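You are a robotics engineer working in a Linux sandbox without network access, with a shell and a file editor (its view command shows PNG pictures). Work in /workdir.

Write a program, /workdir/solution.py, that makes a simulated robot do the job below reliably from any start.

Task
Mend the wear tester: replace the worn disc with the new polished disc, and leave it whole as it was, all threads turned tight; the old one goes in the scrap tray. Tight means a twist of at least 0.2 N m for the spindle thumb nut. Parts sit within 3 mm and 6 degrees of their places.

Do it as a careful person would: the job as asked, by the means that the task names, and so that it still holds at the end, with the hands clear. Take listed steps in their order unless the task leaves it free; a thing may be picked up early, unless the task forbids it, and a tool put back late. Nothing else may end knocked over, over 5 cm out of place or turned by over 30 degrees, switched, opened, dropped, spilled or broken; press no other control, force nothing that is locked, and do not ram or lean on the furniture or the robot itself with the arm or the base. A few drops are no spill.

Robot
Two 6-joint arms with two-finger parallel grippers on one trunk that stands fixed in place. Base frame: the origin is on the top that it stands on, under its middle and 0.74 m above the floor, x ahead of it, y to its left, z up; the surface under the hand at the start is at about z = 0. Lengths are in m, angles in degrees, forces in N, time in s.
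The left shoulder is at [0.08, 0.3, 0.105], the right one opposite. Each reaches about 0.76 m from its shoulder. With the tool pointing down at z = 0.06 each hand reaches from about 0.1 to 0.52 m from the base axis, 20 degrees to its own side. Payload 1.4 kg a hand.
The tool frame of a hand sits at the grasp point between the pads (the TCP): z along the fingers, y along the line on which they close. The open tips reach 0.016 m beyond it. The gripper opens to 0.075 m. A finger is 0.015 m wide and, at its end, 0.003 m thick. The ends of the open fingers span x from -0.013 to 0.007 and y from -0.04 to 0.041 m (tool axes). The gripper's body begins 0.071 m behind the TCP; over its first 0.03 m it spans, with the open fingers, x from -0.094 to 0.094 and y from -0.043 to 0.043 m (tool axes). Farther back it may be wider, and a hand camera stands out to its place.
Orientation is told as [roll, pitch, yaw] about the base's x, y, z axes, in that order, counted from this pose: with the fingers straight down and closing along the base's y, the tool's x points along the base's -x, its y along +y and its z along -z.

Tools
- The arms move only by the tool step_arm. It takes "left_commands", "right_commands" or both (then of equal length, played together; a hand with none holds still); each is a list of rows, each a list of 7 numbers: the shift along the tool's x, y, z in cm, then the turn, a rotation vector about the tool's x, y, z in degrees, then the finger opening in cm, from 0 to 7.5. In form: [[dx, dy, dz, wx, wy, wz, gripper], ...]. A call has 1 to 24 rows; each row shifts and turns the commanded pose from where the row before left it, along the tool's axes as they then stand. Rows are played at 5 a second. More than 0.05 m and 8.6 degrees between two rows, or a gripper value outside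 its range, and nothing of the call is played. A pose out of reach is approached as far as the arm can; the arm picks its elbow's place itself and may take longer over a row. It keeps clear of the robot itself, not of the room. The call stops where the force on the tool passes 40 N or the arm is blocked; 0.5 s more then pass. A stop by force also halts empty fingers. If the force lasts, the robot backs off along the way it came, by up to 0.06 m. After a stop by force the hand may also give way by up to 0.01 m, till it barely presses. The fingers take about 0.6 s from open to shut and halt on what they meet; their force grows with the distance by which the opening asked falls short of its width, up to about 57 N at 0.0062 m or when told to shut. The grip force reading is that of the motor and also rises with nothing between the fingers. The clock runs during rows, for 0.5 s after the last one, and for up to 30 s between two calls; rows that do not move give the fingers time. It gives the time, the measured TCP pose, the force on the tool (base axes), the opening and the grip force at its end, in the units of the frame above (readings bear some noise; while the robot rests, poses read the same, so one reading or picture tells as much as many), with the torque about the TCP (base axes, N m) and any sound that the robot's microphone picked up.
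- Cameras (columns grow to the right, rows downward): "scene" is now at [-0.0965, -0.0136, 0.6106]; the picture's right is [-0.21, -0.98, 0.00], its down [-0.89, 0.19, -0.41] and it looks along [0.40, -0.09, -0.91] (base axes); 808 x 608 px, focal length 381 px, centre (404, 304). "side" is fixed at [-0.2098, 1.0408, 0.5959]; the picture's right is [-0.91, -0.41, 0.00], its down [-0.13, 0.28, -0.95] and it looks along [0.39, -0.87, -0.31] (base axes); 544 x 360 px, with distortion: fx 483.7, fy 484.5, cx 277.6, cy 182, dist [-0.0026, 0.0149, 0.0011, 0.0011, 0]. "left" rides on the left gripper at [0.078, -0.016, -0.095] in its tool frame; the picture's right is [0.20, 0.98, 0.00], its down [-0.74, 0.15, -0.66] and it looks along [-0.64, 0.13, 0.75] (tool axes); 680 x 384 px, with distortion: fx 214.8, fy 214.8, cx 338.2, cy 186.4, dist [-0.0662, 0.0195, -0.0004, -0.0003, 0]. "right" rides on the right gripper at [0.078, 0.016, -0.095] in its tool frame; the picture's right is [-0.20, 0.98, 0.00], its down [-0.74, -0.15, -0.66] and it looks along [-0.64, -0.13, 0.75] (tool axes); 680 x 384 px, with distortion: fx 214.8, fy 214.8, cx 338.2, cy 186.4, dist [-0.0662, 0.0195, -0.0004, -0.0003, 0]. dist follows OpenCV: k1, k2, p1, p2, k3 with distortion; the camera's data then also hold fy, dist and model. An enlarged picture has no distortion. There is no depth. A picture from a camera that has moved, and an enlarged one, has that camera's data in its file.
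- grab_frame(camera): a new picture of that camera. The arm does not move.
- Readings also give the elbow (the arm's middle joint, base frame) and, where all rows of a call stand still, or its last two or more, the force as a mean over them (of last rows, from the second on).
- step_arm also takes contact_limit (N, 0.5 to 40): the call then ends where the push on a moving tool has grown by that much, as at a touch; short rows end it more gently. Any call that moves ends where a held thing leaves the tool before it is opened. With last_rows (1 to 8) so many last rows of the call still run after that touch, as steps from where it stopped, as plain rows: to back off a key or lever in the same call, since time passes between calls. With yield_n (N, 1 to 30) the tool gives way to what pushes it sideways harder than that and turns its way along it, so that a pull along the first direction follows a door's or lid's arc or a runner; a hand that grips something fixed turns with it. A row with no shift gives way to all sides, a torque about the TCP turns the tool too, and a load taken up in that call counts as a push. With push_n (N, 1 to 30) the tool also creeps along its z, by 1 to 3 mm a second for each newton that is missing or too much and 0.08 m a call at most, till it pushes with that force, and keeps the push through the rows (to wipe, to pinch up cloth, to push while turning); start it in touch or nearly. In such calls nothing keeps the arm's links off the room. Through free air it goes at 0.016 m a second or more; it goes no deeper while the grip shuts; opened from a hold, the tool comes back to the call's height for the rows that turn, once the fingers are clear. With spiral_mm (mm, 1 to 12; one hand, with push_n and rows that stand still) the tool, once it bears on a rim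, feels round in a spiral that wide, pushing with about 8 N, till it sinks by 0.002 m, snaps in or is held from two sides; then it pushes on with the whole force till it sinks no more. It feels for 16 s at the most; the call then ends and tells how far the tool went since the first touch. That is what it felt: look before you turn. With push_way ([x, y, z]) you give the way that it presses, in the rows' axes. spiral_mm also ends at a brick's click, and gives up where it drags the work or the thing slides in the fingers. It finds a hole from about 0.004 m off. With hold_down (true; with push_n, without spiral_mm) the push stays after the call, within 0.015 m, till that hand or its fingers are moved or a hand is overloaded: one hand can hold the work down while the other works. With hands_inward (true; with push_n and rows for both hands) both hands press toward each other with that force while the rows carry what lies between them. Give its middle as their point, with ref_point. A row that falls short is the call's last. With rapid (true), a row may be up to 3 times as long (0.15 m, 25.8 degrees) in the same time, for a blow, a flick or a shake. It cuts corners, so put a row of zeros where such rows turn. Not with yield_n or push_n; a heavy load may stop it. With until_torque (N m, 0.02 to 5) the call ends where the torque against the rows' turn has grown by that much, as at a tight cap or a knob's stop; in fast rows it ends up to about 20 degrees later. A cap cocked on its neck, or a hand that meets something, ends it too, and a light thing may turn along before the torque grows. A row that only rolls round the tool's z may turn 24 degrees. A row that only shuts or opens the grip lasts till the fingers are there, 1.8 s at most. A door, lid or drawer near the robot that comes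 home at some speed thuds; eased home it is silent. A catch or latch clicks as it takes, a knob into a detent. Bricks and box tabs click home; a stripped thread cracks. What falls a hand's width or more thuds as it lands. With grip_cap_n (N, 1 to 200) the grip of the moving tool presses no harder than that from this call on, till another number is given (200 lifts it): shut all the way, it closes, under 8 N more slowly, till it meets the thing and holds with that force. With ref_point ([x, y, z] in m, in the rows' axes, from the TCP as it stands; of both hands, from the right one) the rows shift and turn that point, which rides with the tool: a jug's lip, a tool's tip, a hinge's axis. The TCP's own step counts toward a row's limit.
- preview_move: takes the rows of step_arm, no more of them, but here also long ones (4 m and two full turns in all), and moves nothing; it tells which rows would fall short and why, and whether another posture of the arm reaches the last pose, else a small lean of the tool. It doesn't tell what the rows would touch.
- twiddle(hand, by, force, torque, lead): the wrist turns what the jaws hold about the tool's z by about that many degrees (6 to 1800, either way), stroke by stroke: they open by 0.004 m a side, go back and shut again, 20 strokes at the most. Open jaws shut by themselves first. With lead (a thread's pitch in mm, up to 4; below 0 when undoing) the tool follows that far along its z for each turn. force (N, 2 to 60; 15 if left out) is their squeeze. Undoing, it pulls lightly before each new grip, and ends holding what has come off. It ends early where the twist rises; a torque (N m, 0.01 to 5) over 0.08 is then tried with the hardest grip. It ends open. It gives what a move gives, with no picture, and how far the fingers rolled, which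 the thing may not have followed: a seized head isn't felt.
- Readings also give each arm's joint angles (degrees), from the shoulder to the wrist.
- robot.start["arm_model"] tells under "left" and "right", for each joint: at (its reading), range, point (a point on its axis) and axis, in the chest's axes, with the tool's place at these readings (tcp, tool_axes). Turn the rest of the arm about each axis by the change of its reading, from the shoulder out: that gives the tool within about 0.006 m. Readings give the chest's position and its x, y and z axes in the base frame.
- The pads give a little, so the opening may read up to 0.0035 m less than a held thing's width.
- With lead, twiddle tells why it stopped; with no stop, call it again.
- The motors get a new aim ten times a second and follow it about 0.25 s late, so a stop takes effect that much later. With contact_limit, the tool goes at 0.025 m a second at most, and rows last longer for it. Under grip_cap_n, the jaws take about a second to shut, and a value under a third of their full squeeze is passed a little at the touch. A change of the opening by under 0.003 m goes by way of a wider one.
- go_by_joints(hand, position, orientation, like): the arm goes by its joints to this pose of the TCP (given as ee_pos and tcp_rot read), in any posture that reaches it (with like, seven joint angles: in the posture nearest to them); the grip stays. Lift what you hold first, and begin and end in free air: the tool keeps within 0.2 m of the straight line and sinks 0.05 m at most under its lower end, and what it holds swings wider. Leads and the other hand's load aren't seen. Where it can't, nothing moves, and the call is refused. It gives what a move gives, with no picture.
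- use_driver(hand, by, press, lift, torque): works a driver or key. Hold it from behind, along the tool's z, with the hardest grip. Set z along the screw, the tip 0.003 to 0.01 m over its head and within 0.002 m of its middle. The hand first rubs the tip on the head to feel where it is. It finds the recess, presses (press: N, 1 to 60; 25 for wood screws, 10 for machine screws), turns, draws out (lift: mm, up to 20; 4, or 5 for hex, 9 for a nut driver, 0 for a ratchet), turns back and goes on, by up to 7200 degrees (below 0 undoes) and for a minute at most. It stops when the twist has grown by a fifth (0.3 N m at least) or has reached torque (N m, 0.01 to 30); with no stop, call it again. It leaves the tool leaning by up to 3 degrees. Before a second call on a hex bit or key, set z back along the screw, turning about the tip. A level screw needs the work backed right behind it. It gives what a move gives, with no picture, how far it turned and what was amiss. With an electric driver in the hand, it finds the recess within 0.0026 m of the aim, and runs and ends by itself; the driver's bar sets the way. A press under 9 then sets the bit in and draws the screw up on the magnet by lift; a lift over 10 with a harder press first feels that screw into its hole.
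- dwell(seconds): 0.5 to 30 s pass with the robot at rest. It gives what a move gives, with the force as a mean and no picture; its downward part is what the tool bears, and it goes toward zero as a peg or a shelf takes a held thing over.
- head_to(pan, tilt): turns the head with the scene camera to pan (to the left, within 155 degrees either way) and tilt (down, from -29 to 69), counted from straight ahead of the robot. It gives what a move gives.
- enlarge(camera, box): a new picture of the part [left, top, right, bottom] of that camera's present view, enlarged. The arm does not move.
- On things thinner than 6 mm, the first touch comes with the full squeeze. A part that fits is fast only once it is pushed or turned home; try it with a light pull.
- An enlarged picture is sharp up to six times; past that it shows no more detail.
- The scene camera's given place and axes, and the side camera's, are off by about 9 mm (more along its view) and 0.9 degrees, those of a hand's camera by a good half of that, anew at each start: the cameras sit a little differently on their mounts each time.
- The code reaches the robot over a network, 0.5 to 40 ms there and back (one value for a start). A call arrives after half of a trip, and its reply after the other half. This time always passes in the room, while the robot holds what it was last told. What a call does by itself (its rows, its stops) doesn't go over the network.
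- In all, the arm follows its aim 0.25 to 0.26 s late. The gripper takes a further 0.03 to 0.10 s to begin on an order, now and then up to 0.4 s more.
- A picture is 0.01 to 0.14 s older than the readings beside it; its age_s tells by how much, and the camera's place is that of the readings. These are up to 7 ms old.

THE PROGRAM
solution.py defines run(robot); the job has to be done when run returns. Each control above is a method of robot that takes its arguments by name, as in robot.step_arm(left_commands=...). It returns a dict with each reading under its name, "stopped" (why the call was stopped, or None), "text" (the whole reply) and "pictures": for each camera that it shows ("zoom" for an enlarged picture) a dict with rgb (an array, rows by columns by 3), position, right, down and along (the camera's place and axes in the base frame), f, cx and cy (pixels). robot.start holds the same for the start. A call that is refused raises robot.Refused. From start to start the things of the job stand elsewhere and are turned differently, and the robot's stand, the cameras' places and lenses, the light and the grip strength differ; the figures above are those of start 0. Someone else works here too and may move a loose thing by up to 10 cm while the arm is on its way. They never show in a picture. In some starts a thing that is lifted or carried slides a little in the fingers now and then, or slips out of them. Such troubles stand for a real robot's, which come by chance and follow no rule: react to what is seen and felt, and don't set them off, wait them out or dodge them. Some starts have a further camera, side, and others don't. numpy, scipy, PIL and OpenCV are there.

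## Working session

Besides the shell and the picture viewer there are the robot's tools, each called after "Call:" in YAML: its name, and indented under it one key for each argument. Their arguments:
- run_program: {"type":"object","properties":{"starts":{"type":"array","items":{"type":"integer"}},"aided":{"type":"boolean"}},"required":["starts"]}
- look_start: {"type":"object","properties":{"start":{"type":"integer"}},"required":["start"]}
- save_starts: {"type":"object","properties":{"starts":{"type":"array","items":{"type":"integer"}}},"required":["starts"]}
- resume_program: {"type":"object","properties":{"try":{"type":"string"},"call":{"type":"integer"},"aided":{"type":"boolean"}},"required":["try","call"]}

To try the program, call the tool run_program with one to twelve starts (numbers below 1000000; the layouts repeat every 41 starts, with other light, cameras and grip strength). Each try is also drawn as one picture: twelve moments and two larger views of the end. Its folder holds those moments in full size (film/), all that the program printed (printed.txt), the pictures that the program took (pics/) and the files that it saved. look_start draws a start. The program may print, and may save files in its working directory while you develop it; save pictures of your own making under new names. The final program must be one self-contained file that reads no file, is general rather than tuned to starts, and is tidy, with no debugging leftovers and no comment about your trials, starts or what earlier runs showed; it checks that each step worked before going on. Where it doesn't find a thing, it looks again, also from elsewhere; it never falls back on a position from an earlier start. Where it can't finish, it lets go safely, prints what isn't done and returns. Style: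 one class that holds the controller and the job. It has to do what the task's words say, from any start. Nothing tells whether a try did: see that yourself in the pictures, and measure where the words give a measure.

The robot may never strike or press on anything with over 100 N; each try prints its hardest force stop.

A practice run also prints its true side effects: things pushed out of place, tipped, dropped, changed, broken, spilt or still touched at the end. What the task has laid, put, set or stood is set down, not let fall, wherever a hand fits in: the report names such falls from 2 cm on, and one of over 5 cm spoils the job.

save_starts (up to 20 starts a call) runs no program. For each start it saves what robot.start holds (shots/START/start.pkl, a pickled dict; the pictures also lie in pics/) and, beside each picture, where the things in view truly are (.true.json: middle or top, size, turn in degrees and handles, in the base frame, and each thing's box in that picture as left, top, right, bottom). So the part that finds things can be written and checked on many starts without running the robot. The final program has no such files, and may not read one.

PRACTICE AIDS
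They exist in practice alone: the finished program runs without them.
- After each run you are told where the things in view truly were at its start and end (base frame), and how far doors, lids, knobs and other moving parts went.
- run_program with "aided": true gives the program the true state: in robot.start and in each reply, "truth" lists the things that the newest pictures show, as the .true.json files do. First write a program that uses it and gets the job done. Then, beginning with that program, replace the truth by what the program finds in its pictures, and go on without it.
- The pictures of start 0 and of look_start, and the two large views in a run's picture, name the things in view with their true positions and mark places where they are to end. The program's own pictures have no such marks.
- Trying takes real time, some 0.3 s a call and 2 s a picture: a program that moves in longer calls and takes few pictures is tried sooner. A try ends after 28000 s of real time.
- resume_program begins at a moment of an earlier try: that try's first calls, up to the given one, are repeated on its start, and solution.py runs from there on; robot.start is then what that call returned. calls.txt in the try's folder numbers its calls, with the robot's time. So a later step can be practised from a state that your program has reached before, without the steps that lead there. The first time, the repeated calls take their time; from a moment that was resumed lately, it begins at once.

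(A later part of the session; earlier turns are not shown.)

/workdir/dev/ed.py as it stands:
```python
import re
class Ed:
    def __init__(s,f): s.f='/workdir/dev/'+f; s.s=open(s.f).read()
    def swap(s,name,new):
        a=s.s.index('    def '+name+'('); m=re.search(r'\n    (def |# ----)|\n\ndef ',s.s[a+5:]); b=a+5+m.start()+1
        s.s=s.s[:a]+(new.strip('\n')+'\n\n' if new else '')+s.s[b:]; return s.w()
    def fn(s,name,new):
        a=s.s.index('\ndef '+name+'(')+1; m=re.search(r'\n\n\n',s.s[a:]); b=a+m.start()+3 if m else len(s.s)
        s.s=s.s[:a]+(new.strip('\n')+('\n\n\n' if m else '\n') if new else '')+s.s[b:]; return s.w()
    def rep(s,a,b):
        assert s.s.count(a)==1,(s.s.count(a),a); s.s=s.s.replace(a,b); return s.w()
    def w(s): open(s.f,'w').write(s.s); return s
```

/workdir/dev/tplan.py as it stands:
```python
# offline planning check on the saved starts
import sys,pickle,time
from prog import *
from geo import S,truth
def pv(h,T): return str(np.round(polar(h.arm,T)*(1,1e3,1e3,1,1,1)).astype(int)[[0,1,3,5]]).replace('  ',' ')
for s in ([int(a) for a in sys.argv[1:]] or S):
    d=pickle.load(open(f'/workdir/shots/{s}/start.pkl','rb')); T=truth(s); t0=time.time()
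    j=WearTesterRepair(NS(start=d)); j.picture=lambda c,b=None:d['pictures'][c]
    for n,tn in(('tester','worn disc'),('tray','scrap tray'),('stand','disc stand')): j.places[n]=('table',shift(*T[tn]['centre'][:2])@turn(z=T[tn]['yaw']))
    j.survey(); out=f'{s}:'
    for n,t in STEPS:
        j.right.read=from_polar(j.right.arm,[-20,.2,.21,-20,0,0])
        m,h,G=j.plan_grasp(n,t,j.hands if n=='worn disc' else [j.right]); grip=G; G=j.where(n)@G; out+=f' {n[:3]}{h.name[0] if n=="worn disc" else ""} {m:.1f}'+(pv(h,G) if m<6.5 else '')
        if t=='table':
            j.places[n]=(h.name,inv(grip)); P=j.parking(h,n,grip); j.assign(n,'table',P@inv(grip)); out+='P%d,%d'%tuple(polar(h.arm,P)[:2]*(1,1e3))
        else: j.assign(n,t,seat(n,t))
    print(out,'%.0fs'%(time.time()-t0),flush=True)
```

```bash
        """Whether the held part sits in the fingers so that it can go on the target."""
        name, held = hand.holds, self.places[hand.holds][1]
        if -held[2, 2] < np.cos((6 if name == 'nut' else MOST_LEAN) * DEG) or (hand is self.left and target != 'tray'):
            return False
        return self.misses % 5 < 4 and self.stance_on(hand, name, target, inv(held))[0] > -5
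''')
e.rep('''    # ------------------------------------------------------------ the whole job
''','''    def retighten(self, plan):
        self.approach('nut', plan)
        self.tighten(plan.hand, self.rehearse(plan.hand, self.where('nut') @ plan.grasp, -1))
        self.release(plan.hand, 'nut', 'tester', seat('nut', 'tester'))
        self.check_seat(plan.hand, 'nut')

    # ------------------------------------------------------------ the whole job
''')
e.rep("self.places[name][1])\n        goal = self.parking","self.places[name][1])\n        self.misses = 0\n        goal = self.parking")
e.swap('make_way','''
    def make_way(self, hand):
        """Takes the other arm out of this one's way, and makes this one ready."""
        if hand is self.left and polar(self.right.arm, self.right.read)[0] > -30:
            self.look_out(self.right, -40)
        if hand is self.right and np.linalg.norm(self.left.read[:3, 3] - self.left.home[:3, 3]) > 0.05:
            self.hover(self.left, self.left.home)
        self.introduce(hand)
''')
e.rep("for attempt in range(5):","for attempt in range(8):")
e.swap('back_off','''
    def back_off(self):
        """After a setback: lifts the hand from among the things, and looks for what is lost."""
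        hand = self.active
        if not hand.holds:
            self.set_fingers(hand, max(hand.gap + 2 * FINGER_ROOM, NUT_OPENING))
        lifted = [raised(self.pose(hand), rise) for rise in (0.015, 0.03, 0.045)]
        self.drive(hand, [self.reachable(hand, T) for T in lifted if T[2, 3] < 0.22])
        self.find_lost()

    def find_lost(self):
        for name in THINGS:
            if self.places[name][0] == 'lost':
                self.find(name)
''')
e.swap('prepare','''
    def prepare(self):
        self.first_pictures = [self.survey()]
        self.find_lost()
        self.introduce(self.right)
        self.first_pictures.append(self.survey())
''')
e.rep('''        self.places = {name: (support, seat(name, support)) for name, support in AS_FOUND.items()}
''','''        self.places = {name: ('lost', np.eye(4)) for name in THINGS}
        self.places.update({name: (support, seat(name, support)) for name, support in AS_FOUND.items()})
''')
e.rep("support = self.places.get(name, ('lost',))[0]","support = self.places[name][0]")
e.rep("if 'stand' not in self.places:","if not self.first_pictures:")
e.rep('''            pin = self.places['pin'][1]
            self.places['pin'] = ('bridge', shift(SEATS['pin', 'bridge'][0] * MM, 0, -PIN_DROP.get(support, PIN_DROP['hand']))
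                                  @ turn(z=yaw_of(pin)))''','''            drop = PIN_DROP.get(support, PIN_DROP['hand'])
            self.places['pin'] = ('bridge', shift(BUSH, 0, -drop) @ turn(z=yaw_of(self.places['pin'][1])))''')
e.rep("shift(SEATS['pin', 'bridge'][0] * MM, 0, 12 * MM)","shift(BUSH, 0, 12 * MM)")
e=Ed('p4_things.py')
e.rep("PIN_DROP = {","BUSH = SEATS['pin', 'bridge'][0] * MM\nPIN_DROP = {")
e.fn('centred','''
def centred(held, part, width):
    """A part's pose in the tool frame once the fingers have pushed it to their middle and squared it."""
    height = np.clip(carry(inv(held), [0, 0, 0])[2], 0, part.height) if width == part.width else part.height / 2
    axis = held[:3, 2] * ((1, 0, 1) if width == part.width else (0, 1, 0))
    X = motion([0, 0, 0, *np.cross(held[:3, 2], unit(axis))]) @ at(held, 0)
    if part.symmetry:
        X = X @ turn(z=-wrap(np.arctan2(X[1, 0], X[1, 1]) / DEG, min(part.symmetry, 180)))
    return at(X, carry(held, height * UP) * (1, 0, 1)) @ shift(z=-height)
''')
E
python3 /tmp/e.py; ./build.sh; python3 -m pyflakes prog.py 2>/dev/null | head; grep -n "rough\|calibrated" p7_job.py hook.py; grep -n -A12 "^def centred" bak/p4_things.py | tail -9
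```

```text
p7_job.py:30:                  lens=start['pictures'][name], mount=nominal_mount(name), calibrated=False, offset=np.zeros(3), skew=np.eye(4),
p7_job.py:76:        """Takes the robot's aim through these poses by at most pace a row; tells whether it got to the end."""
p7_job.py:161:        """How far a part, with what it bears and what goes through it, reaches below and above its foot."""
p7_job.py:204:            hand.calibrated = True
p7_job.py:297:    def look_at(self, hand, name, rough=False):
p7_job.py:301:        view = self.hand_view(hand, padded(corners_of(bodies), 0.03 if rough else 0.008))
p7_job.py:305:        if rough:
p7_job.py:308:                         0.028 if rough else 0.006, 2.5 * MM if large else 1.2 * MM)
p7_job.py:486:        if not self.look_at(hand, name, rough=True):
p7_job.py:688:            if not hand.calibrated:
p7_job.py:734:        self.look_at(self.right, 'tester', rough=True)
hook.py:55:    def look_at(s, hand, name, rough=False):
hook.py:56:        r = super().look_at(hand, name, rough); tr = s.robot.truth
hook.py:57:        if hand.holds and not rough and s.root(name) == 'tester' and _TN[hand.holds] in tr:
112:def centred(grip, part):
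113-    """A part's pose in the tool frame once the fingers have pushed it to their middle and squared it."""
114-    X = grip @ shift(z=carry(inv(grip), [0, 0, 0])[2])
115-    X = motion([0, 0, 0, *np.cross(X[:3, 2], unit(X[:3, 2] * (1, 0, 1)))]) @ at(X, 0)
116-    if part.symmetry:
117-        X = X @ turn(z=-wrap(np.arctan2(-X[1, 0], X[1, 1]) / -DEG, min(part.symmetry, 180)))
118-    height = carry(inv(grip), [0, 0, 0])[2]
119-    return at(X, carry(grip, height * UP) * (1, 0, 1)) @ shift(z=-height)Traceback (most recent call last):
  File "/tmp/e.py", line 3, in <module>
    Ed('p2_shapes.py').rep("outline_only=bevel > 0)\n\n\n\n","outline_only=bevel > 0)\n\n\n").rep("block(-94, 8, -46, 46, -86, -56, DARK","block(-94, 8, -46, 46, -100, -67, DARK").rep("cylinder(32, -165, -86, DARK","cylinder(32, -165, -100, DARK")
    ~~~~~~~~~~~~~~~~~~~~~~~~~~~~~~~~~~~~~~~~~~~~~~~~~~~~~~~~~~~~~~~~~~~~~~~~~~~~~~~~~~~~~~~~~~~~~^^^^^^^^^^^^^^^^^^^^^^^^^^^^^^^^^^^^^^^^^^^^^^^^^^^^^^^^^^^^^^^^^^^^^^^^^^^^^^^^^^
  File "/workdir/dev/ed.py", line 11, in rep
    assert s.s.count(a)==1,(s.s.count(a),a); s.s=s.s.replace(a,b); return s.w()
           ^^^^^^^^^^^^^^^
AssertionError: (0, 'block(-94, 8, -46, 46, -86, -56, DARK')
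```

```bash
cd /workdir/dev; grep -n "GRIPPER_BODY =\|CAMERA_BODY =" -A1 p*_*.py bak/p*_*.py; for f in p*_*.py hook.py; do cmp $f bak/$f; done; wc -l /tmp/e.py
```

```text
p4_things.py:21:GRIPPER_BODY = [block(-94, 8, -46, 46, -86, -56, DARK, edges=False), cylinder(32, -165, -86, DARK, -44, edges='')]
p4_things.py:22:CAMERA_BODY = [block(8, 98, -40, 40, -125, -72, DARK, edges=False)]
p4_things.py-23-BACKDROP = [block(-2000, 2000, -2000, 2000, 300, 320, PALE, edges=False),
--
bak/p4_things.py:21:GRIPPER_BODY = [block(-94, 8, -46, 46, -86, -56, DARK, edges=False), cylinder(32, -165, -86, DARK, -44, edges='')]
bak/p4_things.py:22:CAMERA_BODY = [block(8, 98, -40, 40, -125, -72, DARK, edges=False)]
bak/p4_things.py-23-BACKDROP = [block(-2000, 2000, -2000, 2000, 300, 320, PALE, edges=False),
p2_shapes.py bak/p2_shapes.py differ: byte 2615, line 45
736 /tmp/e.py
```

```bash
cd /workdir/dev; ls -la . bak; wc -l p*.py hook.py tplan.py; cat build.sh; cat ed.py; head -20 /tmp/e.py
```

```text
.:
total 7500
drwxr-xr-x 3 agent agent    4096 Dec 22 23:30 .
drwxr-xr-x 8 agent agent    4096 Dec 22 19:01 ..
-rw-r--r-- 1 agent agent     700 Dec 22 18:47 G.pkl
-rw-r--r-- 1 agent agent     582 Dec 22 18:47 GF.pkl
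-rw-r--r-- 1 agent agent     582 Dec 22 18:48 GF2.pkl
-rw-r--r-- 1 agent agent 3302436 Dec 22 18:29 all0.png
-rw-r--r-- 1 agent agent 3158118 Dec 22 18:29 all1.png
-rw-r--r-- 1 agent agent    3053 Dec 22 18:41 ba.py
-rw-r--r-- 1 agent agent    1847 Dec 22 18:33 ba0.py
drwxr-xr-x 2 agent agent    4096 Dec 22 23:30 bak
-rwxr-xr-x 1 agent agent     445 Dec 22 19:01 build.sh
-rw-r--r-- 1 agent agent     358 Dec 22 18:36 chk.py
-rw-r--r-- 1 agent agent    1033 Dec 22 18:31 e1.py
-rw-r--r-- 1 agent agent     800 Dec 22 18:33 e2.py
-rw-r--r-- 1 agent agent    1778 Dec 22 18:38 e3.py
-rw-r--r-- 1 agent agent     698 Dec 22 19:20 ed.py
-rw-r--r-- 1 agent agent    1773 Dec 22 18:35 fing0.py
-rw-r--r-- 1 agent agent     657 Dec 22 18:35 fing1.py
-rw-r--r-- 1 agent agent    1442 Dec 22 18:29 geo.py
-rw-r--r-- 1 agent agent    6687 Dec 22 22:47 hook.py
-rw-r--r-- 1 agent agent    2343 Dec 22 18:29 kin.py
-rwxr-xr-x 1 agent agent     435 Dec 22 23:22 lg.sh
-rw-r--r-- 1 agent agent    1384 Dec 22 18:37 load.py
-rw-r--r-- 1 agent agent  866995 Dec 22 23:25 m.png
-rwxr-xr-x 1 agent agent     101 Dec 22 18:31 mk.sh
-rw-r--r-- 1 agent agent    2626 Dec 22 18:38 mo.py
-rw-r--r-- 1 agent agent     638 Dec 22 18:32 mosaic.py
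-rw-r--r-- 1 agent agent    2185 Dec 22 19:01 p1_math.py
-rw-r--r-- 1 agent agent    4337 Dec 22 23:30 p2_shapes.py
-rw-r--r-- 1 agent agent   12050 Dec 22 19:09 p3_vision.py
-rw-r--r-- 1 agent agent    6937 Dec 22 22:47 p4_things.py
-rw-r--r-- 1 agent agent    3279 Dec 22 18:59 p5_arms.py
-rw-r--r-- 1 agent agent    4001 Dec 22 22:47 p6_table.py
-rw-r--r-- 1 agent agent   39368 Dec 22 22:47 p7_job.py
-rw-r--r-- 1 agent agent   72157 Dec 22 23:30 prog.py
-rw-r--r-- 1 agent agent    1075 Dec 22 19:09 refit.py
-rw-r--r-- 1 agent agent    2610 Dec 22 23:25 sf.py
-rw-r--r-- 1 agent agent    2238 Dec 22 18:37 t1.py
-rw-r--r-- 1 agent agent     619 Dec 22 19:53 t10.py
-rw-r--r-- 1 agent agent    1249 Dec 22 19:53 t11.py
-rw-r--r-- 1 agent agent     769 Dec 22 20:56 t12.py
-rw-r--r-- 1 agent agent     778 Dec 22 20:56 t13.py
-rw-r--r-- 1 agent agent     770 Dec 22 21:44 t14.py
-rw-r--r-- 1 agent agent    1773 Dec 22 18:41 t2.py
-rw-r--r-- 1 agent agent    2222 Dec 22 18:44 t3.py
-rw-r--r-- 1 agent agent    2517 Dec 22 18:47 t4.py
-rw-r--r-- 1 agent agent    2156 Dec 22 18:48 t5.py
-rw-r--r-- 1 agent agent     534 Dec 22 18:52 t6.py
-rw-r--r-- 1 agent agent    1417 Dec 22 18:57 t7.py
-rw-r--r-- 1 agent agent    1350 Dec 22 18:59 t8.py
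-rw-r--r-- 1 agent agent     690 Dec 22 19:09 t9.py
-rw-r--r-- 1 agent agent    1158 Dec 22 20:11 tplan.py
-rw-r--r-- 1 agent agent     864 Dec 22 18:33 vis0.py
-rw-r--r-- 1 agent agent    2991 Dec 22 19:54 x_nut.py
-rw-r--r-- 1 agent agent    1068 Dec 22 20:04 x_nut2.py
-rw-r--r-- 1 agent agent    1895 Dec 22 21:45 x_sp.py

bak:
total 96
drwxr-xr-x 2 agent agent  4096 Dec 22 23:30 .
drwxr-xr-x 3 agent agent  4096 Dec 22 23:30 ..
-rw-r--r-- 1 agent agent  6687 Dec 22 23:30 hook.py
-rw-r--r-- 1 agent agent  2185 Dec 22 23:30 p1_math.py
-rw-r--r-- 1 agent agent  4338 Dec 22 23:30 p2_shapes.py
-rw-r--r-- 1 agent agent 12050 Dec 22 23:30 p3_vision.py
-rw-r--r-- 1 agent agent  6937 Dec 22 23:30 p4_things.py
-rw-r--r-- 1 agent agent  3279 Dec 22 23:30 p5_arms.py
-rw-r--r-- 1 agent agent  4001 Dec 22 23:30 p6_table.py
-rw-r--r-- 1 agent agent 39368 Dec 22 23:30 p7_job.py
    96 p1_math.py
    81 p2_shapes.py
   224 p3_vision.py
   119 p4_things.py
    59 p5_arms.py
    78 p6_table.py
   762 p7_job.py
  1419 prog.py
   100 hook.py
    17 tplan.py
  2955 total
#!/bin/bash
# build.sh            -> solution.py with the dev hook; build.sh final -> without; extra args: python lines appended
cd /workdir/dev; cat p1_math.py p2_shapes.py p3_vision.py p4_things.py p5_arms.py p6_table.py p7_job.py > /workdir/dev/prog.py
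if [ "$1" = final ]; then cp prog.py ../solution.py; else cat prog.py hook.py > ../solution.py; for l in "$@"; do echo "$l" >> ../solution.py; done; fi
python3 -m py_compile ../solution.py
import re
class Ed:
    def __init__(s,f): s.f='/workdir/dev/'+f; s.s=open(s.f).read()
    def swap(s,name,new):
        a=s.s.index('    def '+name+'('); m=re.search(r'\n    (def |# ----)|\n\ndef ',s.s[a+5:]); b=a+5+m.start()+1
        s.s=s.s[:a]+(new.strip('\n')+'\n\n' if new else '')+s.s[b:]; return s.w()
    def fn(s,name,new):
        a=s.s.index('\ndef '+name+'(')+1; m=re.search(r'\n\n\n',s.s[a:]); b=a+m.start()+3 if m else len(s.s)
        s.s=s.s[:a]+(new.strip('\n')+('\n\n\n' if m else '\n') if new else '')+s.s[b:]; return s.w()
    def rep(s,a,b):
        assert s.s.count(a)==1,(s.s.count(a),a); s.s=s.s.replace(a,b); return s.w()
    def w(s): open(s.f,'w').write(s.s); return s
import sys; sys.path.insert(0,'/workdir/dev')
from ed import Ed
Ed('p2_shapes.py').rep("outline_only=bevel > 0)\n\n\n\n","outline_only=bevel > 0)\n\n\n").rep("block(-94, 8, -46, 46, -86, -56, DARK","block(-94, 8, -46, 46, -100, -67, DARK").rep("cylinder(32, -165, -86, DARK","cylinder(32, -165, -100, DARK")
Ed('p3_vision.py').rep("starts = [gain @ s for s in likely_shifts(view, edges, reach, 3)] or starts","starts += [gain @ s for s in likely_shifts(view, edges, reach, 3) if np.abs(s).max() > 2]")
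e=Ed('p4_things.py')
e.rep('''    'tray': thing([block(-60, 60, -60, 60, 0, 27.5, RED, 1.5, 0.8)], (-60, 60, -60, 60), 28, RED, 90),''',
'''    'tray': thing([block(-59, 59, -59, 59, 0, 4, RED, edges=False)]
                  + [block(*wall, 0, 27.5, RED, 0.5, 0.8) for a, b in ((-60, -54), (54, 60))
                     for wall in ((a, b, -60, 60), (-60, 60, a, b))], (-60, 60, -60, 60), 28, RED, 90),''')
e.rep('''# The pin stays in''','''LEVELS = np.array([0, 4, 44, 58, 66, 105]) * MM  # of the faces on which a dropped part can come to rest
MOST_LEAN = 38  # beyond this the gripper's body meets the table
# The pin stays in''')
e.s+='''

def middle(part, T):
    return carry(T, part.height / 2 * UP)


def lowest(solids, T):
    return corners_of([(solids, T)])[:, 2].min()
```

```bash
cd /workdir/dev; cat /tmp/e.py | sed -n 1,380p
```

```text
import sys; sys.path.insert(0,'/workdir/dev')
from ed import Ed
Ed('p2_shapes.py').rep("outline_only=bevel > 0)\n\n\n\n","outline_only=bevel > 0)\n\n\n").rep("block(-94, 8, -46, 46, -86, -56, DARK","block(-94, 8, -46, 46, -100, -67, DARK").rep("cylinder(32, -165, -86, DARK","cylinder(32, -165, -100, DARK")
Ed('p3_vision.py').rep("starts = [gain @ s for s in likely_shifts(view, edges, reach, 3)] or starts","starts += [gain @ s for s in likely_shifts(view, edges, reach, 3) if np.abs(s).max() > 2]")
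e=Ed('p4_things.py')
e.rep('''    'tray': thing([block(-60, 60, -60, 60, 0, 27.5, RED, 1.5, 0.8)], (-60, 60, -60, 60), 28, RED, 90),''',
'''    'tray': thing([block(-59, 59, -59, 59, 0, 4, RED, edges=False)]
                  + [block(*wall, 0, 27.5, RED, 0.5, 0.8) for a, b in ((-60, -54), (54, 60))
                     for wall in ((a, b, -60, 60), (-60, 60, a, b))], (-60, 60, -60, 60), 28, RED, 90),''')
e.rep('''# The pin stays in''','''LEVELS = np.array([0, 4, 44, 58, 66, 105]) * MM  # of the faces on which a dropped part can come to rest
MOST_LEAN = 38  # beyond this the gripper's body meets the table
# The pin stays in''')
e.s+='''

def middle(part, T):
    return carry(T, part.height / 2 * UP)


def lowest(solids, T):
    return corners_of([(solids, T)])[:, 2].min()


def flipped(part, T):
    return T @ shift(z=part.height) @ turn(x=180)


def tipped(T, pivot, angle):
    """T turned about a point so that its z axis leans further from the vertical by this angle."""
    hinge = unit(np.cross(UP, T[:3, 2]) + 1e-9 * T[:3, 1])
    return shift(*pivot) @ turn(*angle * hinge) @ shift(*-pivot) @ T


def settled(part, T):
    """The pose near T in which a thing stands or lies on a level face, if there is one."""
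    if tilt_of(T) > 90 and part is not THINGS['nut'] and not part.symmetry:
        T = flipped(part, T)
    off = wrap(tilt_of(T), 90)
    if abs(off) < 10:
        T = tipped(T, middle(part, T), -off)
    low = T[2, 3] if tilt_of(T) < 1 else lowest(part.solids, T)
    drop = min(low - LEVELS, key=abs)
    return raised(T, -drop) if abs(drop) < 10 * MM else T


def lies(part):
    """The ways in which a round part may lie, as poses about its middle."""
    ways = [turn()] + [turn(z=yaw) @ turn(y=25) for yaw in range(0, 360, 90)]
    ways += [turn(z=yaw) @ turn(y=90) for yaw in range(0, 180, 30)]
    ways = [way @ shift(z=-part.height / 2) for way in ways]
    return ways + [flipped(part, way) for way in ways if part is THINGS['nut']]


def grips_around(part, T):
    """Tool poses that take a round part lying anyhow, across it or end to end, each with the width gripped."""
    waist = T @ shift(z=(9.6 * MM if part is THINGS['nut'] else part.height / 2))
    closings = [((waist @ turn(z=spin))[:3, 1], part.width) for spin in range(0, 360, 15)]
    closings += [(sign * T[:3, 2], part.height) for sign in (1, -1)]
    for y, width in closings:
        if abs(y[2]) < 0.45:
            straight = shift(*waist[:3, 3])
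            z = unit(y * y[2] - UP)
            straight[:3, :3] = np.transpose([np.cross(y, z), y, z])
            for lean in np.linspace(-MOST_LEAN, MOST_LEAN, 9):
                tool = straight @ turn(y=lean) @ shift(z=-7 * MM)
                tips = min(lowest([solid], tool) for solid in finger_solids(width)[::2])
                yield raised(tool, max(lowest(part.solids, T) + MM - tips, 0)), width


def resting_grip(part, held):
    """How to set down a part that has the pose held in the tool frame: upright if the tool can lean that far,
    else on its side. Gives the tool's pose over the spot, and the part's tilt then."""
    if held[2, 2] > 0 and part is not THINGS['nut'] and not part.symmetry:
        held = flipped(part, held)
    tool = inv(held)
    over = 180 - tilt_of(tool)
    tilt = next(over - lean for rest in (0, 90, 180) for lean in [np.clip(over - rest, -MOST_LEAN, MOST_LEAN)]
                if abs(over - lean - rest) < 18)
    if tilt < 1:
        return tool, 0.0
    tool = tipped(tool, np.zeros(3), tilt)
    return shift(*-middle(part, tool @ held)[:2], -lowest(part.solids, tool @ held)) @ tool, tilt
'''
e.w()
e=Ed('p6_table.py')
e.s+='''

def sightings(view, earlier, hidden, thing, near):
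    """Pixels where something of this thing's size and colour shows, the likeliest first. It has to be absent
    from the earlier pictures or, with none, to differ from the table."""
    def soft(rgb):
        return np.log(cv2.GaussianBlur(rgb, (0, 0), 1.0) + 20)

    colours = view.rgb * white_balance(view, hidden)
    novelty = 1 - likeness(colours, GREEN)
    if earlier:
        changes = [soft(view.rgb) - soft(rgb) for rgb in earlier]
        novelty = np.min([np.linalg.norm(d - 0.7 * d.mean(-1, keepdims=True), axis=-1) for d in changes], 0) / 0.2
    shiny = np.isnan(thing.solids[0].colour[0])
    score = np.minimum(novelty, 1) * (hidden == 0) * (0.1 + shiny + likeness(colours, thing.colour))
    radius = view.f[0] * thing.width / 2 / np.linalg.norm(near - view.pose[:3, 3])
    score = cv2.GaussianBlur(score.astype(np.float32), (0, 0), 0.6 * radius)
    peaks = np.argwhere((score == maximum_filter(score, int(2 * radius))) & (score > 0.2 * score.max()))
    far = np.linalg.norm((back_project(view, peaks[:, ::-1], 0.02) - near)[:, :2], axis=1)
    return peaks[np.argsort(-score[tuple(peaks.T)] / (1 + (far / 0.25) ** 2)), ::-1].astype(float)
'''
e.w()
e.fn('top_view','''
def in_sight(view, hidden, height):
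    """For each cell of a level plane, its pixel and whether the view shows it."""
    pixels = project(view, GRID + height * UP)
    ahead = (GRID - view.pose[:3, 3]) @ view.pose[:3, 2] > 0.05
    return pixels, ahead & in_picture(view, pixels) & (sample(hidden, pixels) == 0)


def white_balance(view, hidden):
    """The gains that give the table its own green."""
    pixels, seen = in_sight(view, hidden, 0.0)
    near = seen & (np.abs(GRID[..., 0] - 0.2) < 0.2) & (np.abs(GRID[..., 1] + 0.1) < 0.4)
    return GREEN / np.median(sample(view.rgb, pixels)[near], axis=0) if near.any() else np.ones(3)


def top_view(view, hidden, height):
    """The colours on a level plane, cell by cell, and which cells are in sight."""
    pixels, seen = in_sight(view, hidden, height)
    return sample(view.rgb, pixels) * white_balance(view, hidden), seen
''')

e=Ed('p7_job.py')
e.rep('''        self.nut_rise = 0.0
''','''        self.nut_rise, self.misses = 0.0, 0
        self.first_pictures = []
''')
e.swap('make_hand','''
    def make_hand(self, name):
        start = self.robot.start
        return NS(name=name, arm=arm_geometry(start['arm_model'][name], np.array(start['chest position'])),
                  lens=start['pictures'][name], mount=nominal_mount(name), offset=np.zeros(3), skew=np.eye(4),
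                  errors={}, trim=np.zeros(6), opening=WIDE_OPEN, holds=None, width=0.0)
''')
e.swap('learn_pose','''
    def learn_pose(self, hand, T):
        """Notes that the tool truly is at T, and remembers the readings' error hereabouts."""
        plane = turn(z=polar(hand.arm, hand.read)[0])
        hand.offset = T[:3, 3] - hand.read[:3, 3]
        hand.skew = at(inv(plane) @ T @ inv(hand.read) @ plane, 0)
        hand.errors = {xy: error for xy, error in hand.errors.items() if np.linalg.norm(T[:2, 3] - xy) > 0.08}
        hand.errors[tuple(T[:2, 3])] = hand.offset, hand.skew

    def expect_error(self, hand, T):
        """Takes on the readings' error that was seen nearest to T."""
        if hand.errors:
            hand.offset, hand.skew = hand.errors[min(hand.errors, key=lambda xy: np.linalg.norm(T[:2, 3] - xy))]
''')
e.swap('grip','''
    def grip(self, hand, name, width):
        self.set_fingers(hand, 0.0)
        hand.width = width
        if abs(hand.gap - width + 0.5 * MM) > 4 * MM:
            self.lose(name)
''')
e.rep("hand.gap < THINGS[hand.holds].width - 6 * MM","hand.gap < hand.width / 2")
e.rep("self.grip(hand, 'nut')","self.grip(hand, 'nut', THINGS['nut'].width)")
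e.swap('lose','''
    def lose(self, name, how='is not where it was'):
        self.places[name] = ('lost', self.where(name))
        raise RuntimeError(f'the {name} {how}')

    def astray(self, name):
        """Whether a thing lies about otherwise than upright on the table."""
        support, T = self.places[name]
        return support == 'table' and (tilt_of(T) > 1 or T[2, 3] > 10 * MM)
''')
e.rep('''        if found.share > 0.6:
            hand.mount = inv(fingers[1]) @ inv(found.motion) @ fingers[1] @ hand.mount
            hand.calibrated = True
''','''        if found.share > 0.6:
            hand.mount = inv(fingers[1]) @ inv(found.motion) @ fingers[1] @ hand.mount

    def introduce(self, hand):
        """Before a hand's first work: ties its readings to the scene by a look at the tester from afar."""
        if not hand.errors:
            self.set_fingers(hand, WIDE_OPEN)
            self.calibrate(hand)
            self.look_out(hand, polar(hand.arm, self.where('tester'))[0])
            if not any(self.look_at(hand, 'tester', search) for search in (0.03, 0.06, 0.1)):
                self.lose('tester')
''')
e.swap('hidden','''
    def hidden(self, view, bodies, margin=12 * MM):
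        """Pixels of a view that the robot or these bodies cover."""
        clouds = [padded(carry(T, solid.corners), margin) for solids, T in bodies for solid in solids]
        clouds += [padded(np.array([POLE[0], 0.3 * UP]), 1.4 * POLE[2])]
        for hand in self.hands:
            solids, T = self.gripper(hand)
            clouds += [padded(carry(T, solid.corners), 5 * MM) for solid in solids]
            if np.linalg.norm(view.pose[:3, 3] - T[:3, 3]) > 0.15:
                clouds += [padded(np.array([a, b]), 1.2 * radius) for a, b, radius in self.links(hand, hand.read)]
                clouds += [corners_of([(CAMERA_BODY, T)] + self.bodies(hand.name))]
        return outline_mask(view, clouds)
''')
e.swap('survey','''
    def survey(self):
        """Notes where the table is bare and where things other than the job's stand; gives the picture."""
        view = self.scene_view()
        colours, seen = top_view(view, self.hidden(view, self.standing()), 0.0)
        bare = cv2.medianBlur(likeness(colours, GREEN).astype(np.float32), 3) > 0.3
        self.table[seen] = np.where(bare, 1, -1)[seen]
        self.map_strays()
        self.overview = NS(**{**vars(view), 'rgb': None})
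        return view.rgb
''')
e.swap('spot','''
    def enter(self, name, T):
        """Notes a thing that was found; the table that it hides no longer counts as taken by a stray."""
        self.assign(name, 'table', T)
        covered = outline_mask(self.overview, [padded(corners_of(self.bodies(name)), 12 * MM)])
        self.table[(sample(covered, project(self.overview, GRID)) > 0) & (self.table < 0)] = 0
        self.map_strays()

    def view_by(self, hand, points=None):
        """A picture by a hand's camera, or the scene's if there is no hand, enlarged on these points."""
        if hand:
            return self.hand_view(hand, points)
        return self.scene_view(None if points is None else zoom_box(self.overview, points))

    def spot(self, name, hand=None):
        """Looks for a thing that stands upright anywhere on the table."""
        wide, last = self.view_by(hand), self.places[name]
        others = self.standing() + [self.gripper(each) for each in self.hands]
        hidden = self.hidden(wide, self.standing())
        self.assign(name, 'table', np.eye(4))
        shape = self.bodies(name)
        self.places[name] = last

        def fit_at(view, T, sigma, search):
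            found = self.fit(view, [(solids, T @ local) for solids, local in shape] + [TABLE], others, T, sigma, search)
            return found, found.motion @ T

        guesses = [fit_at(wide, T, [0.02, 0.02, 0.008, 0.01, 0.01, 0.12], 0.02)
                   for T in likely_places(wide, hidden, THINGS[name], 4)]
        guesses = [(found.merit, T) for found, T in guesses if abs(found.d[2]) < 0.035]
        if not guesses:
            return False
        T = max(guesses, key=lambda guess: guess[0])[1]
        view = self.view_by(hand, padded(carry(T, corners_of(shape)), 0.025))
        found, T = fit_at(view, T, [0.01] * 3 + [0.02, 0.02, 0.05], 0.01)
        if found.share < 0.55 or found.count < 25:
            return False
        if name == 'tester' and not hand and not self.right.errors:
            self.scene_error = upright(T, 0) @ inv(T) @ self.scene_error
        else:
            T = at(T, back_project(view, project(view, T[:3, 3]), 0.0)[0])
        self.enter(name, upright(T, 0))
        return True

    def identify(self, name, view, guesses, sigma, search):
        """How a round part lies, by the best fit from these guesses, or None."""
        part = THINGS[name]
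        others = self.standing(name) + [self.gripper(hand) for hand in self.hands] + [TABLE]
        fits = [(self.fit(view, [(part.solids, T)], others, shift(*middle(part, T)), sigma, search, 1.5 * MM), T)
                for T in guesses]
        fits = [(found.merit, found.motion @ T) for found, T in fits if found.share > 0.5 and found.count > 20]
        return max(fits, key=lambda fit: fit[0])[1] if fits else None

    def resting_poses(self, name, view, pixel):
        """The poses in which a round part that shows at this pixel is borne by the table or a thing."""
        part, ground = THINGS[name], self.standing() + [TABLE]
        for way in lies(part):
            for level in LEVELS:
                centre = back_project(view, pixel, level - lowest(part.solids, way))[0]
                foot = np.r_[centre[:2], level]
                below, above = distance_to_bodies(np.array([foot - MM * UP, foot + 3 * MM * UP]), ground)
                if below < 5 * MM and abs(above - 3 * MM) < 1.5 * MM:
                    yield shift(*centre) @ way

    def search(self, name, hand=None):
        """Looks for a round part that may lie anyhow and anywhere, and makes sure of it from close by."""
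        part, wide, last = THINGS[name], self.view_by(hand), self.places[name]
        known = [(THINGS[other].solids, self.where(other)) for other in AS_FOUND if self.root(other) in THINGS]
        hidden = self.hidden(wide, self.standing() if hand and name.endswith('disc') else known, 2 * MM)
        for pixel in sightings(wide, [] if hand else self.first_pictures, hidden, part, last[1][:3, 3])[:4]:
            guesses = list(self.resting_poses(name, wide, pixel))
            if not guesses or min(np.linalg.norm(guesses[0][:3, 3] - each.arm.base) for each in self.hands) > 0.6:
                continue
            view = self.view_by(hand, padded(guesses[0][None, :3, 3], part.width / 2 + 0.03))
            T = self.identify(name, view, guesses, [0.008, 0.008, 0.002, 0.15, 0.15, 0.25], 0.014)
            if T is not None:
                self.enter(name, settled(part, T))
                if self.examine(name):
                    return True
                self.places[name] = last
                if hand:
                    break
        return False

    def examine(self, name):
        """Takes a close look at how a loose round part lies; tells whether it is there."""
        part, centre = THINGS[name], middle(THINGS[name], self.where(name))
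        hand = self.right if np.linalg.norm(centre - self.right.arm.base) < 0.5 else self.left
        self.make_way(hand)
        bearing, radius, height = polar(hand.arm, shift(*centre))[:3]
        posts = [self.reachable(hand, from_polar(hand.arm, [bearing, max(radius, 0.17), height + rise, 0, 0, 0]))
                 for rise in np.arange(0.07, 0.2, 0.02)]
        hand.opening = WIDE_OPEN
        self.hover(hand, next((T for T in posts if self.clearance(hand, T, hand_cloud(WIDE_OPEN), self.obstacles(hand))[0]
                               > 0.02), posts[-1]))
        self.look_beside(hand, name, 0.028)
        guesses = [self.where(name)] + [shift(*centre) @ way for way in lies(part)]
        view = self.hand_view(hand, padded(centre[None], part.width / 2 + 0.025))
        T = self.identify(name, view, guesses, [0.01, 0.01, 0.004, 0.15, 0.15, 0.25], 0.022)
        if T is not None:
            self.enter(name, settled(part, T))
            self.learn_pose(hand, raised(self.pose(hand), (middle(part, self.where(name)) - middle(part, T))[2]))
        return T is not None
''')
e.swap('spot_on_seat','''
    def spot_on_seat(self, name):
        """Looks by a hand's camera whether a lost part sits on one of its seats, or is perched above it."""
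        last = self.where(name)
        for support in (support for part, support in SEATS if part == name and self.root(support) in THINGS):
            hand = self.left if support == 'tray' else self.right
            home = raised(seat(name, support), self.nut_rise * (name == 'nut'))
            if np.linalg.norm((self.where(support) @ home - last)[:2, 3]) > 0.05:
                continue
            self.make_way(hand)
            self.assign(name, support, home)
            grasp = self.plan_grasp(name, 'table', [hand]).grasp
            over = raised(self.where(name) @ grasp, engagement(name, support) + self.extent(name)[1] + 0.02)
            self.assign(name, 'lost', last)
            hand.opening = WIDE_OPEN
            self.hover_over(hand, support, over)
            for local in (home, raised(seat(name, support), engagement(name, support))):
                self.assign(name, support, local)
                if self.sits(hand, name):
                    return True
            self.assign(name, 'lost', last)
        return False
''')
e.swap('find','''
    def find(self, name):
        """Looks for a thing; where it doesn't show, with the arms elsewhere and by the right hand's camera."""
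        if name in AS_FOUND and self.spot_on_seat(name):
            return
        look = self.spot if THINGS[name].symmetry else self.search
        if look(name):
            return
        if self.right.errors:
            self.make_way(self.right)
        for bearing in (-45, 45, 0, 80):
            self.look_out(self.right, bearing)
            if look(name) or look(name, self.right):
                return
        raise RuntimeError(f'the {name} is nowhere to be seen')
''')
e.swap('look_out','''
    def look_out(self, hand, bearing):
        self.hover(hand, from_polar(hand.arm, [bearing, 0.2, 0.21, -20, 0, 0]))
''')
e.swap('look_at','''
    def look_beside(self, hand, name, search):
        """For a part that lies loose on the tester: corrects the hand's pose by the tester."""
        if self.places[name][0] == 'table' and lowest(THINGS[name].solids, self.where(name)) > 0.03:
            self.look_at(hand, 'tester', search)

    def look_at(self, hand, name, search=0.006):
        """Corrects the hand's pose, and the place of a thing on the table, by the hand's camera.
        The thing may be off by search."""
        self.look_beside(hand, name, search)
        root = self.root(name)
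        bodies, T, thing = self.bodies(root), self.where(root), THINGS[root]
        view = self.hand_view(hand, padded(corners_of(bodies), search + 0.002))
        others = self.standing(root) + [self.gripper(hand)] + self.bodies(hand.name)
        if search < 0.01:
            sigma = [0.003, 0.003, 0.002, 0.012, 0.012, 0.02]
        else:
            sigma = [0.01, 0.01, 0.004, 0.02, 0.02, 0.06] if thing.width else [search / 3] * 3 + [0.05] * 3
        if self.astray(root):
            sigma[3:] = 0.05, 0.05, 0.08
        found = self.fit(view, bodies + [TABLE], others, at(turn(z=yaw_of(T)), middle(thing, T) + thing.height / 2 * UP),
                         sigma, search, 1.2 * MM if thing.width else 2.5 * MM)
```

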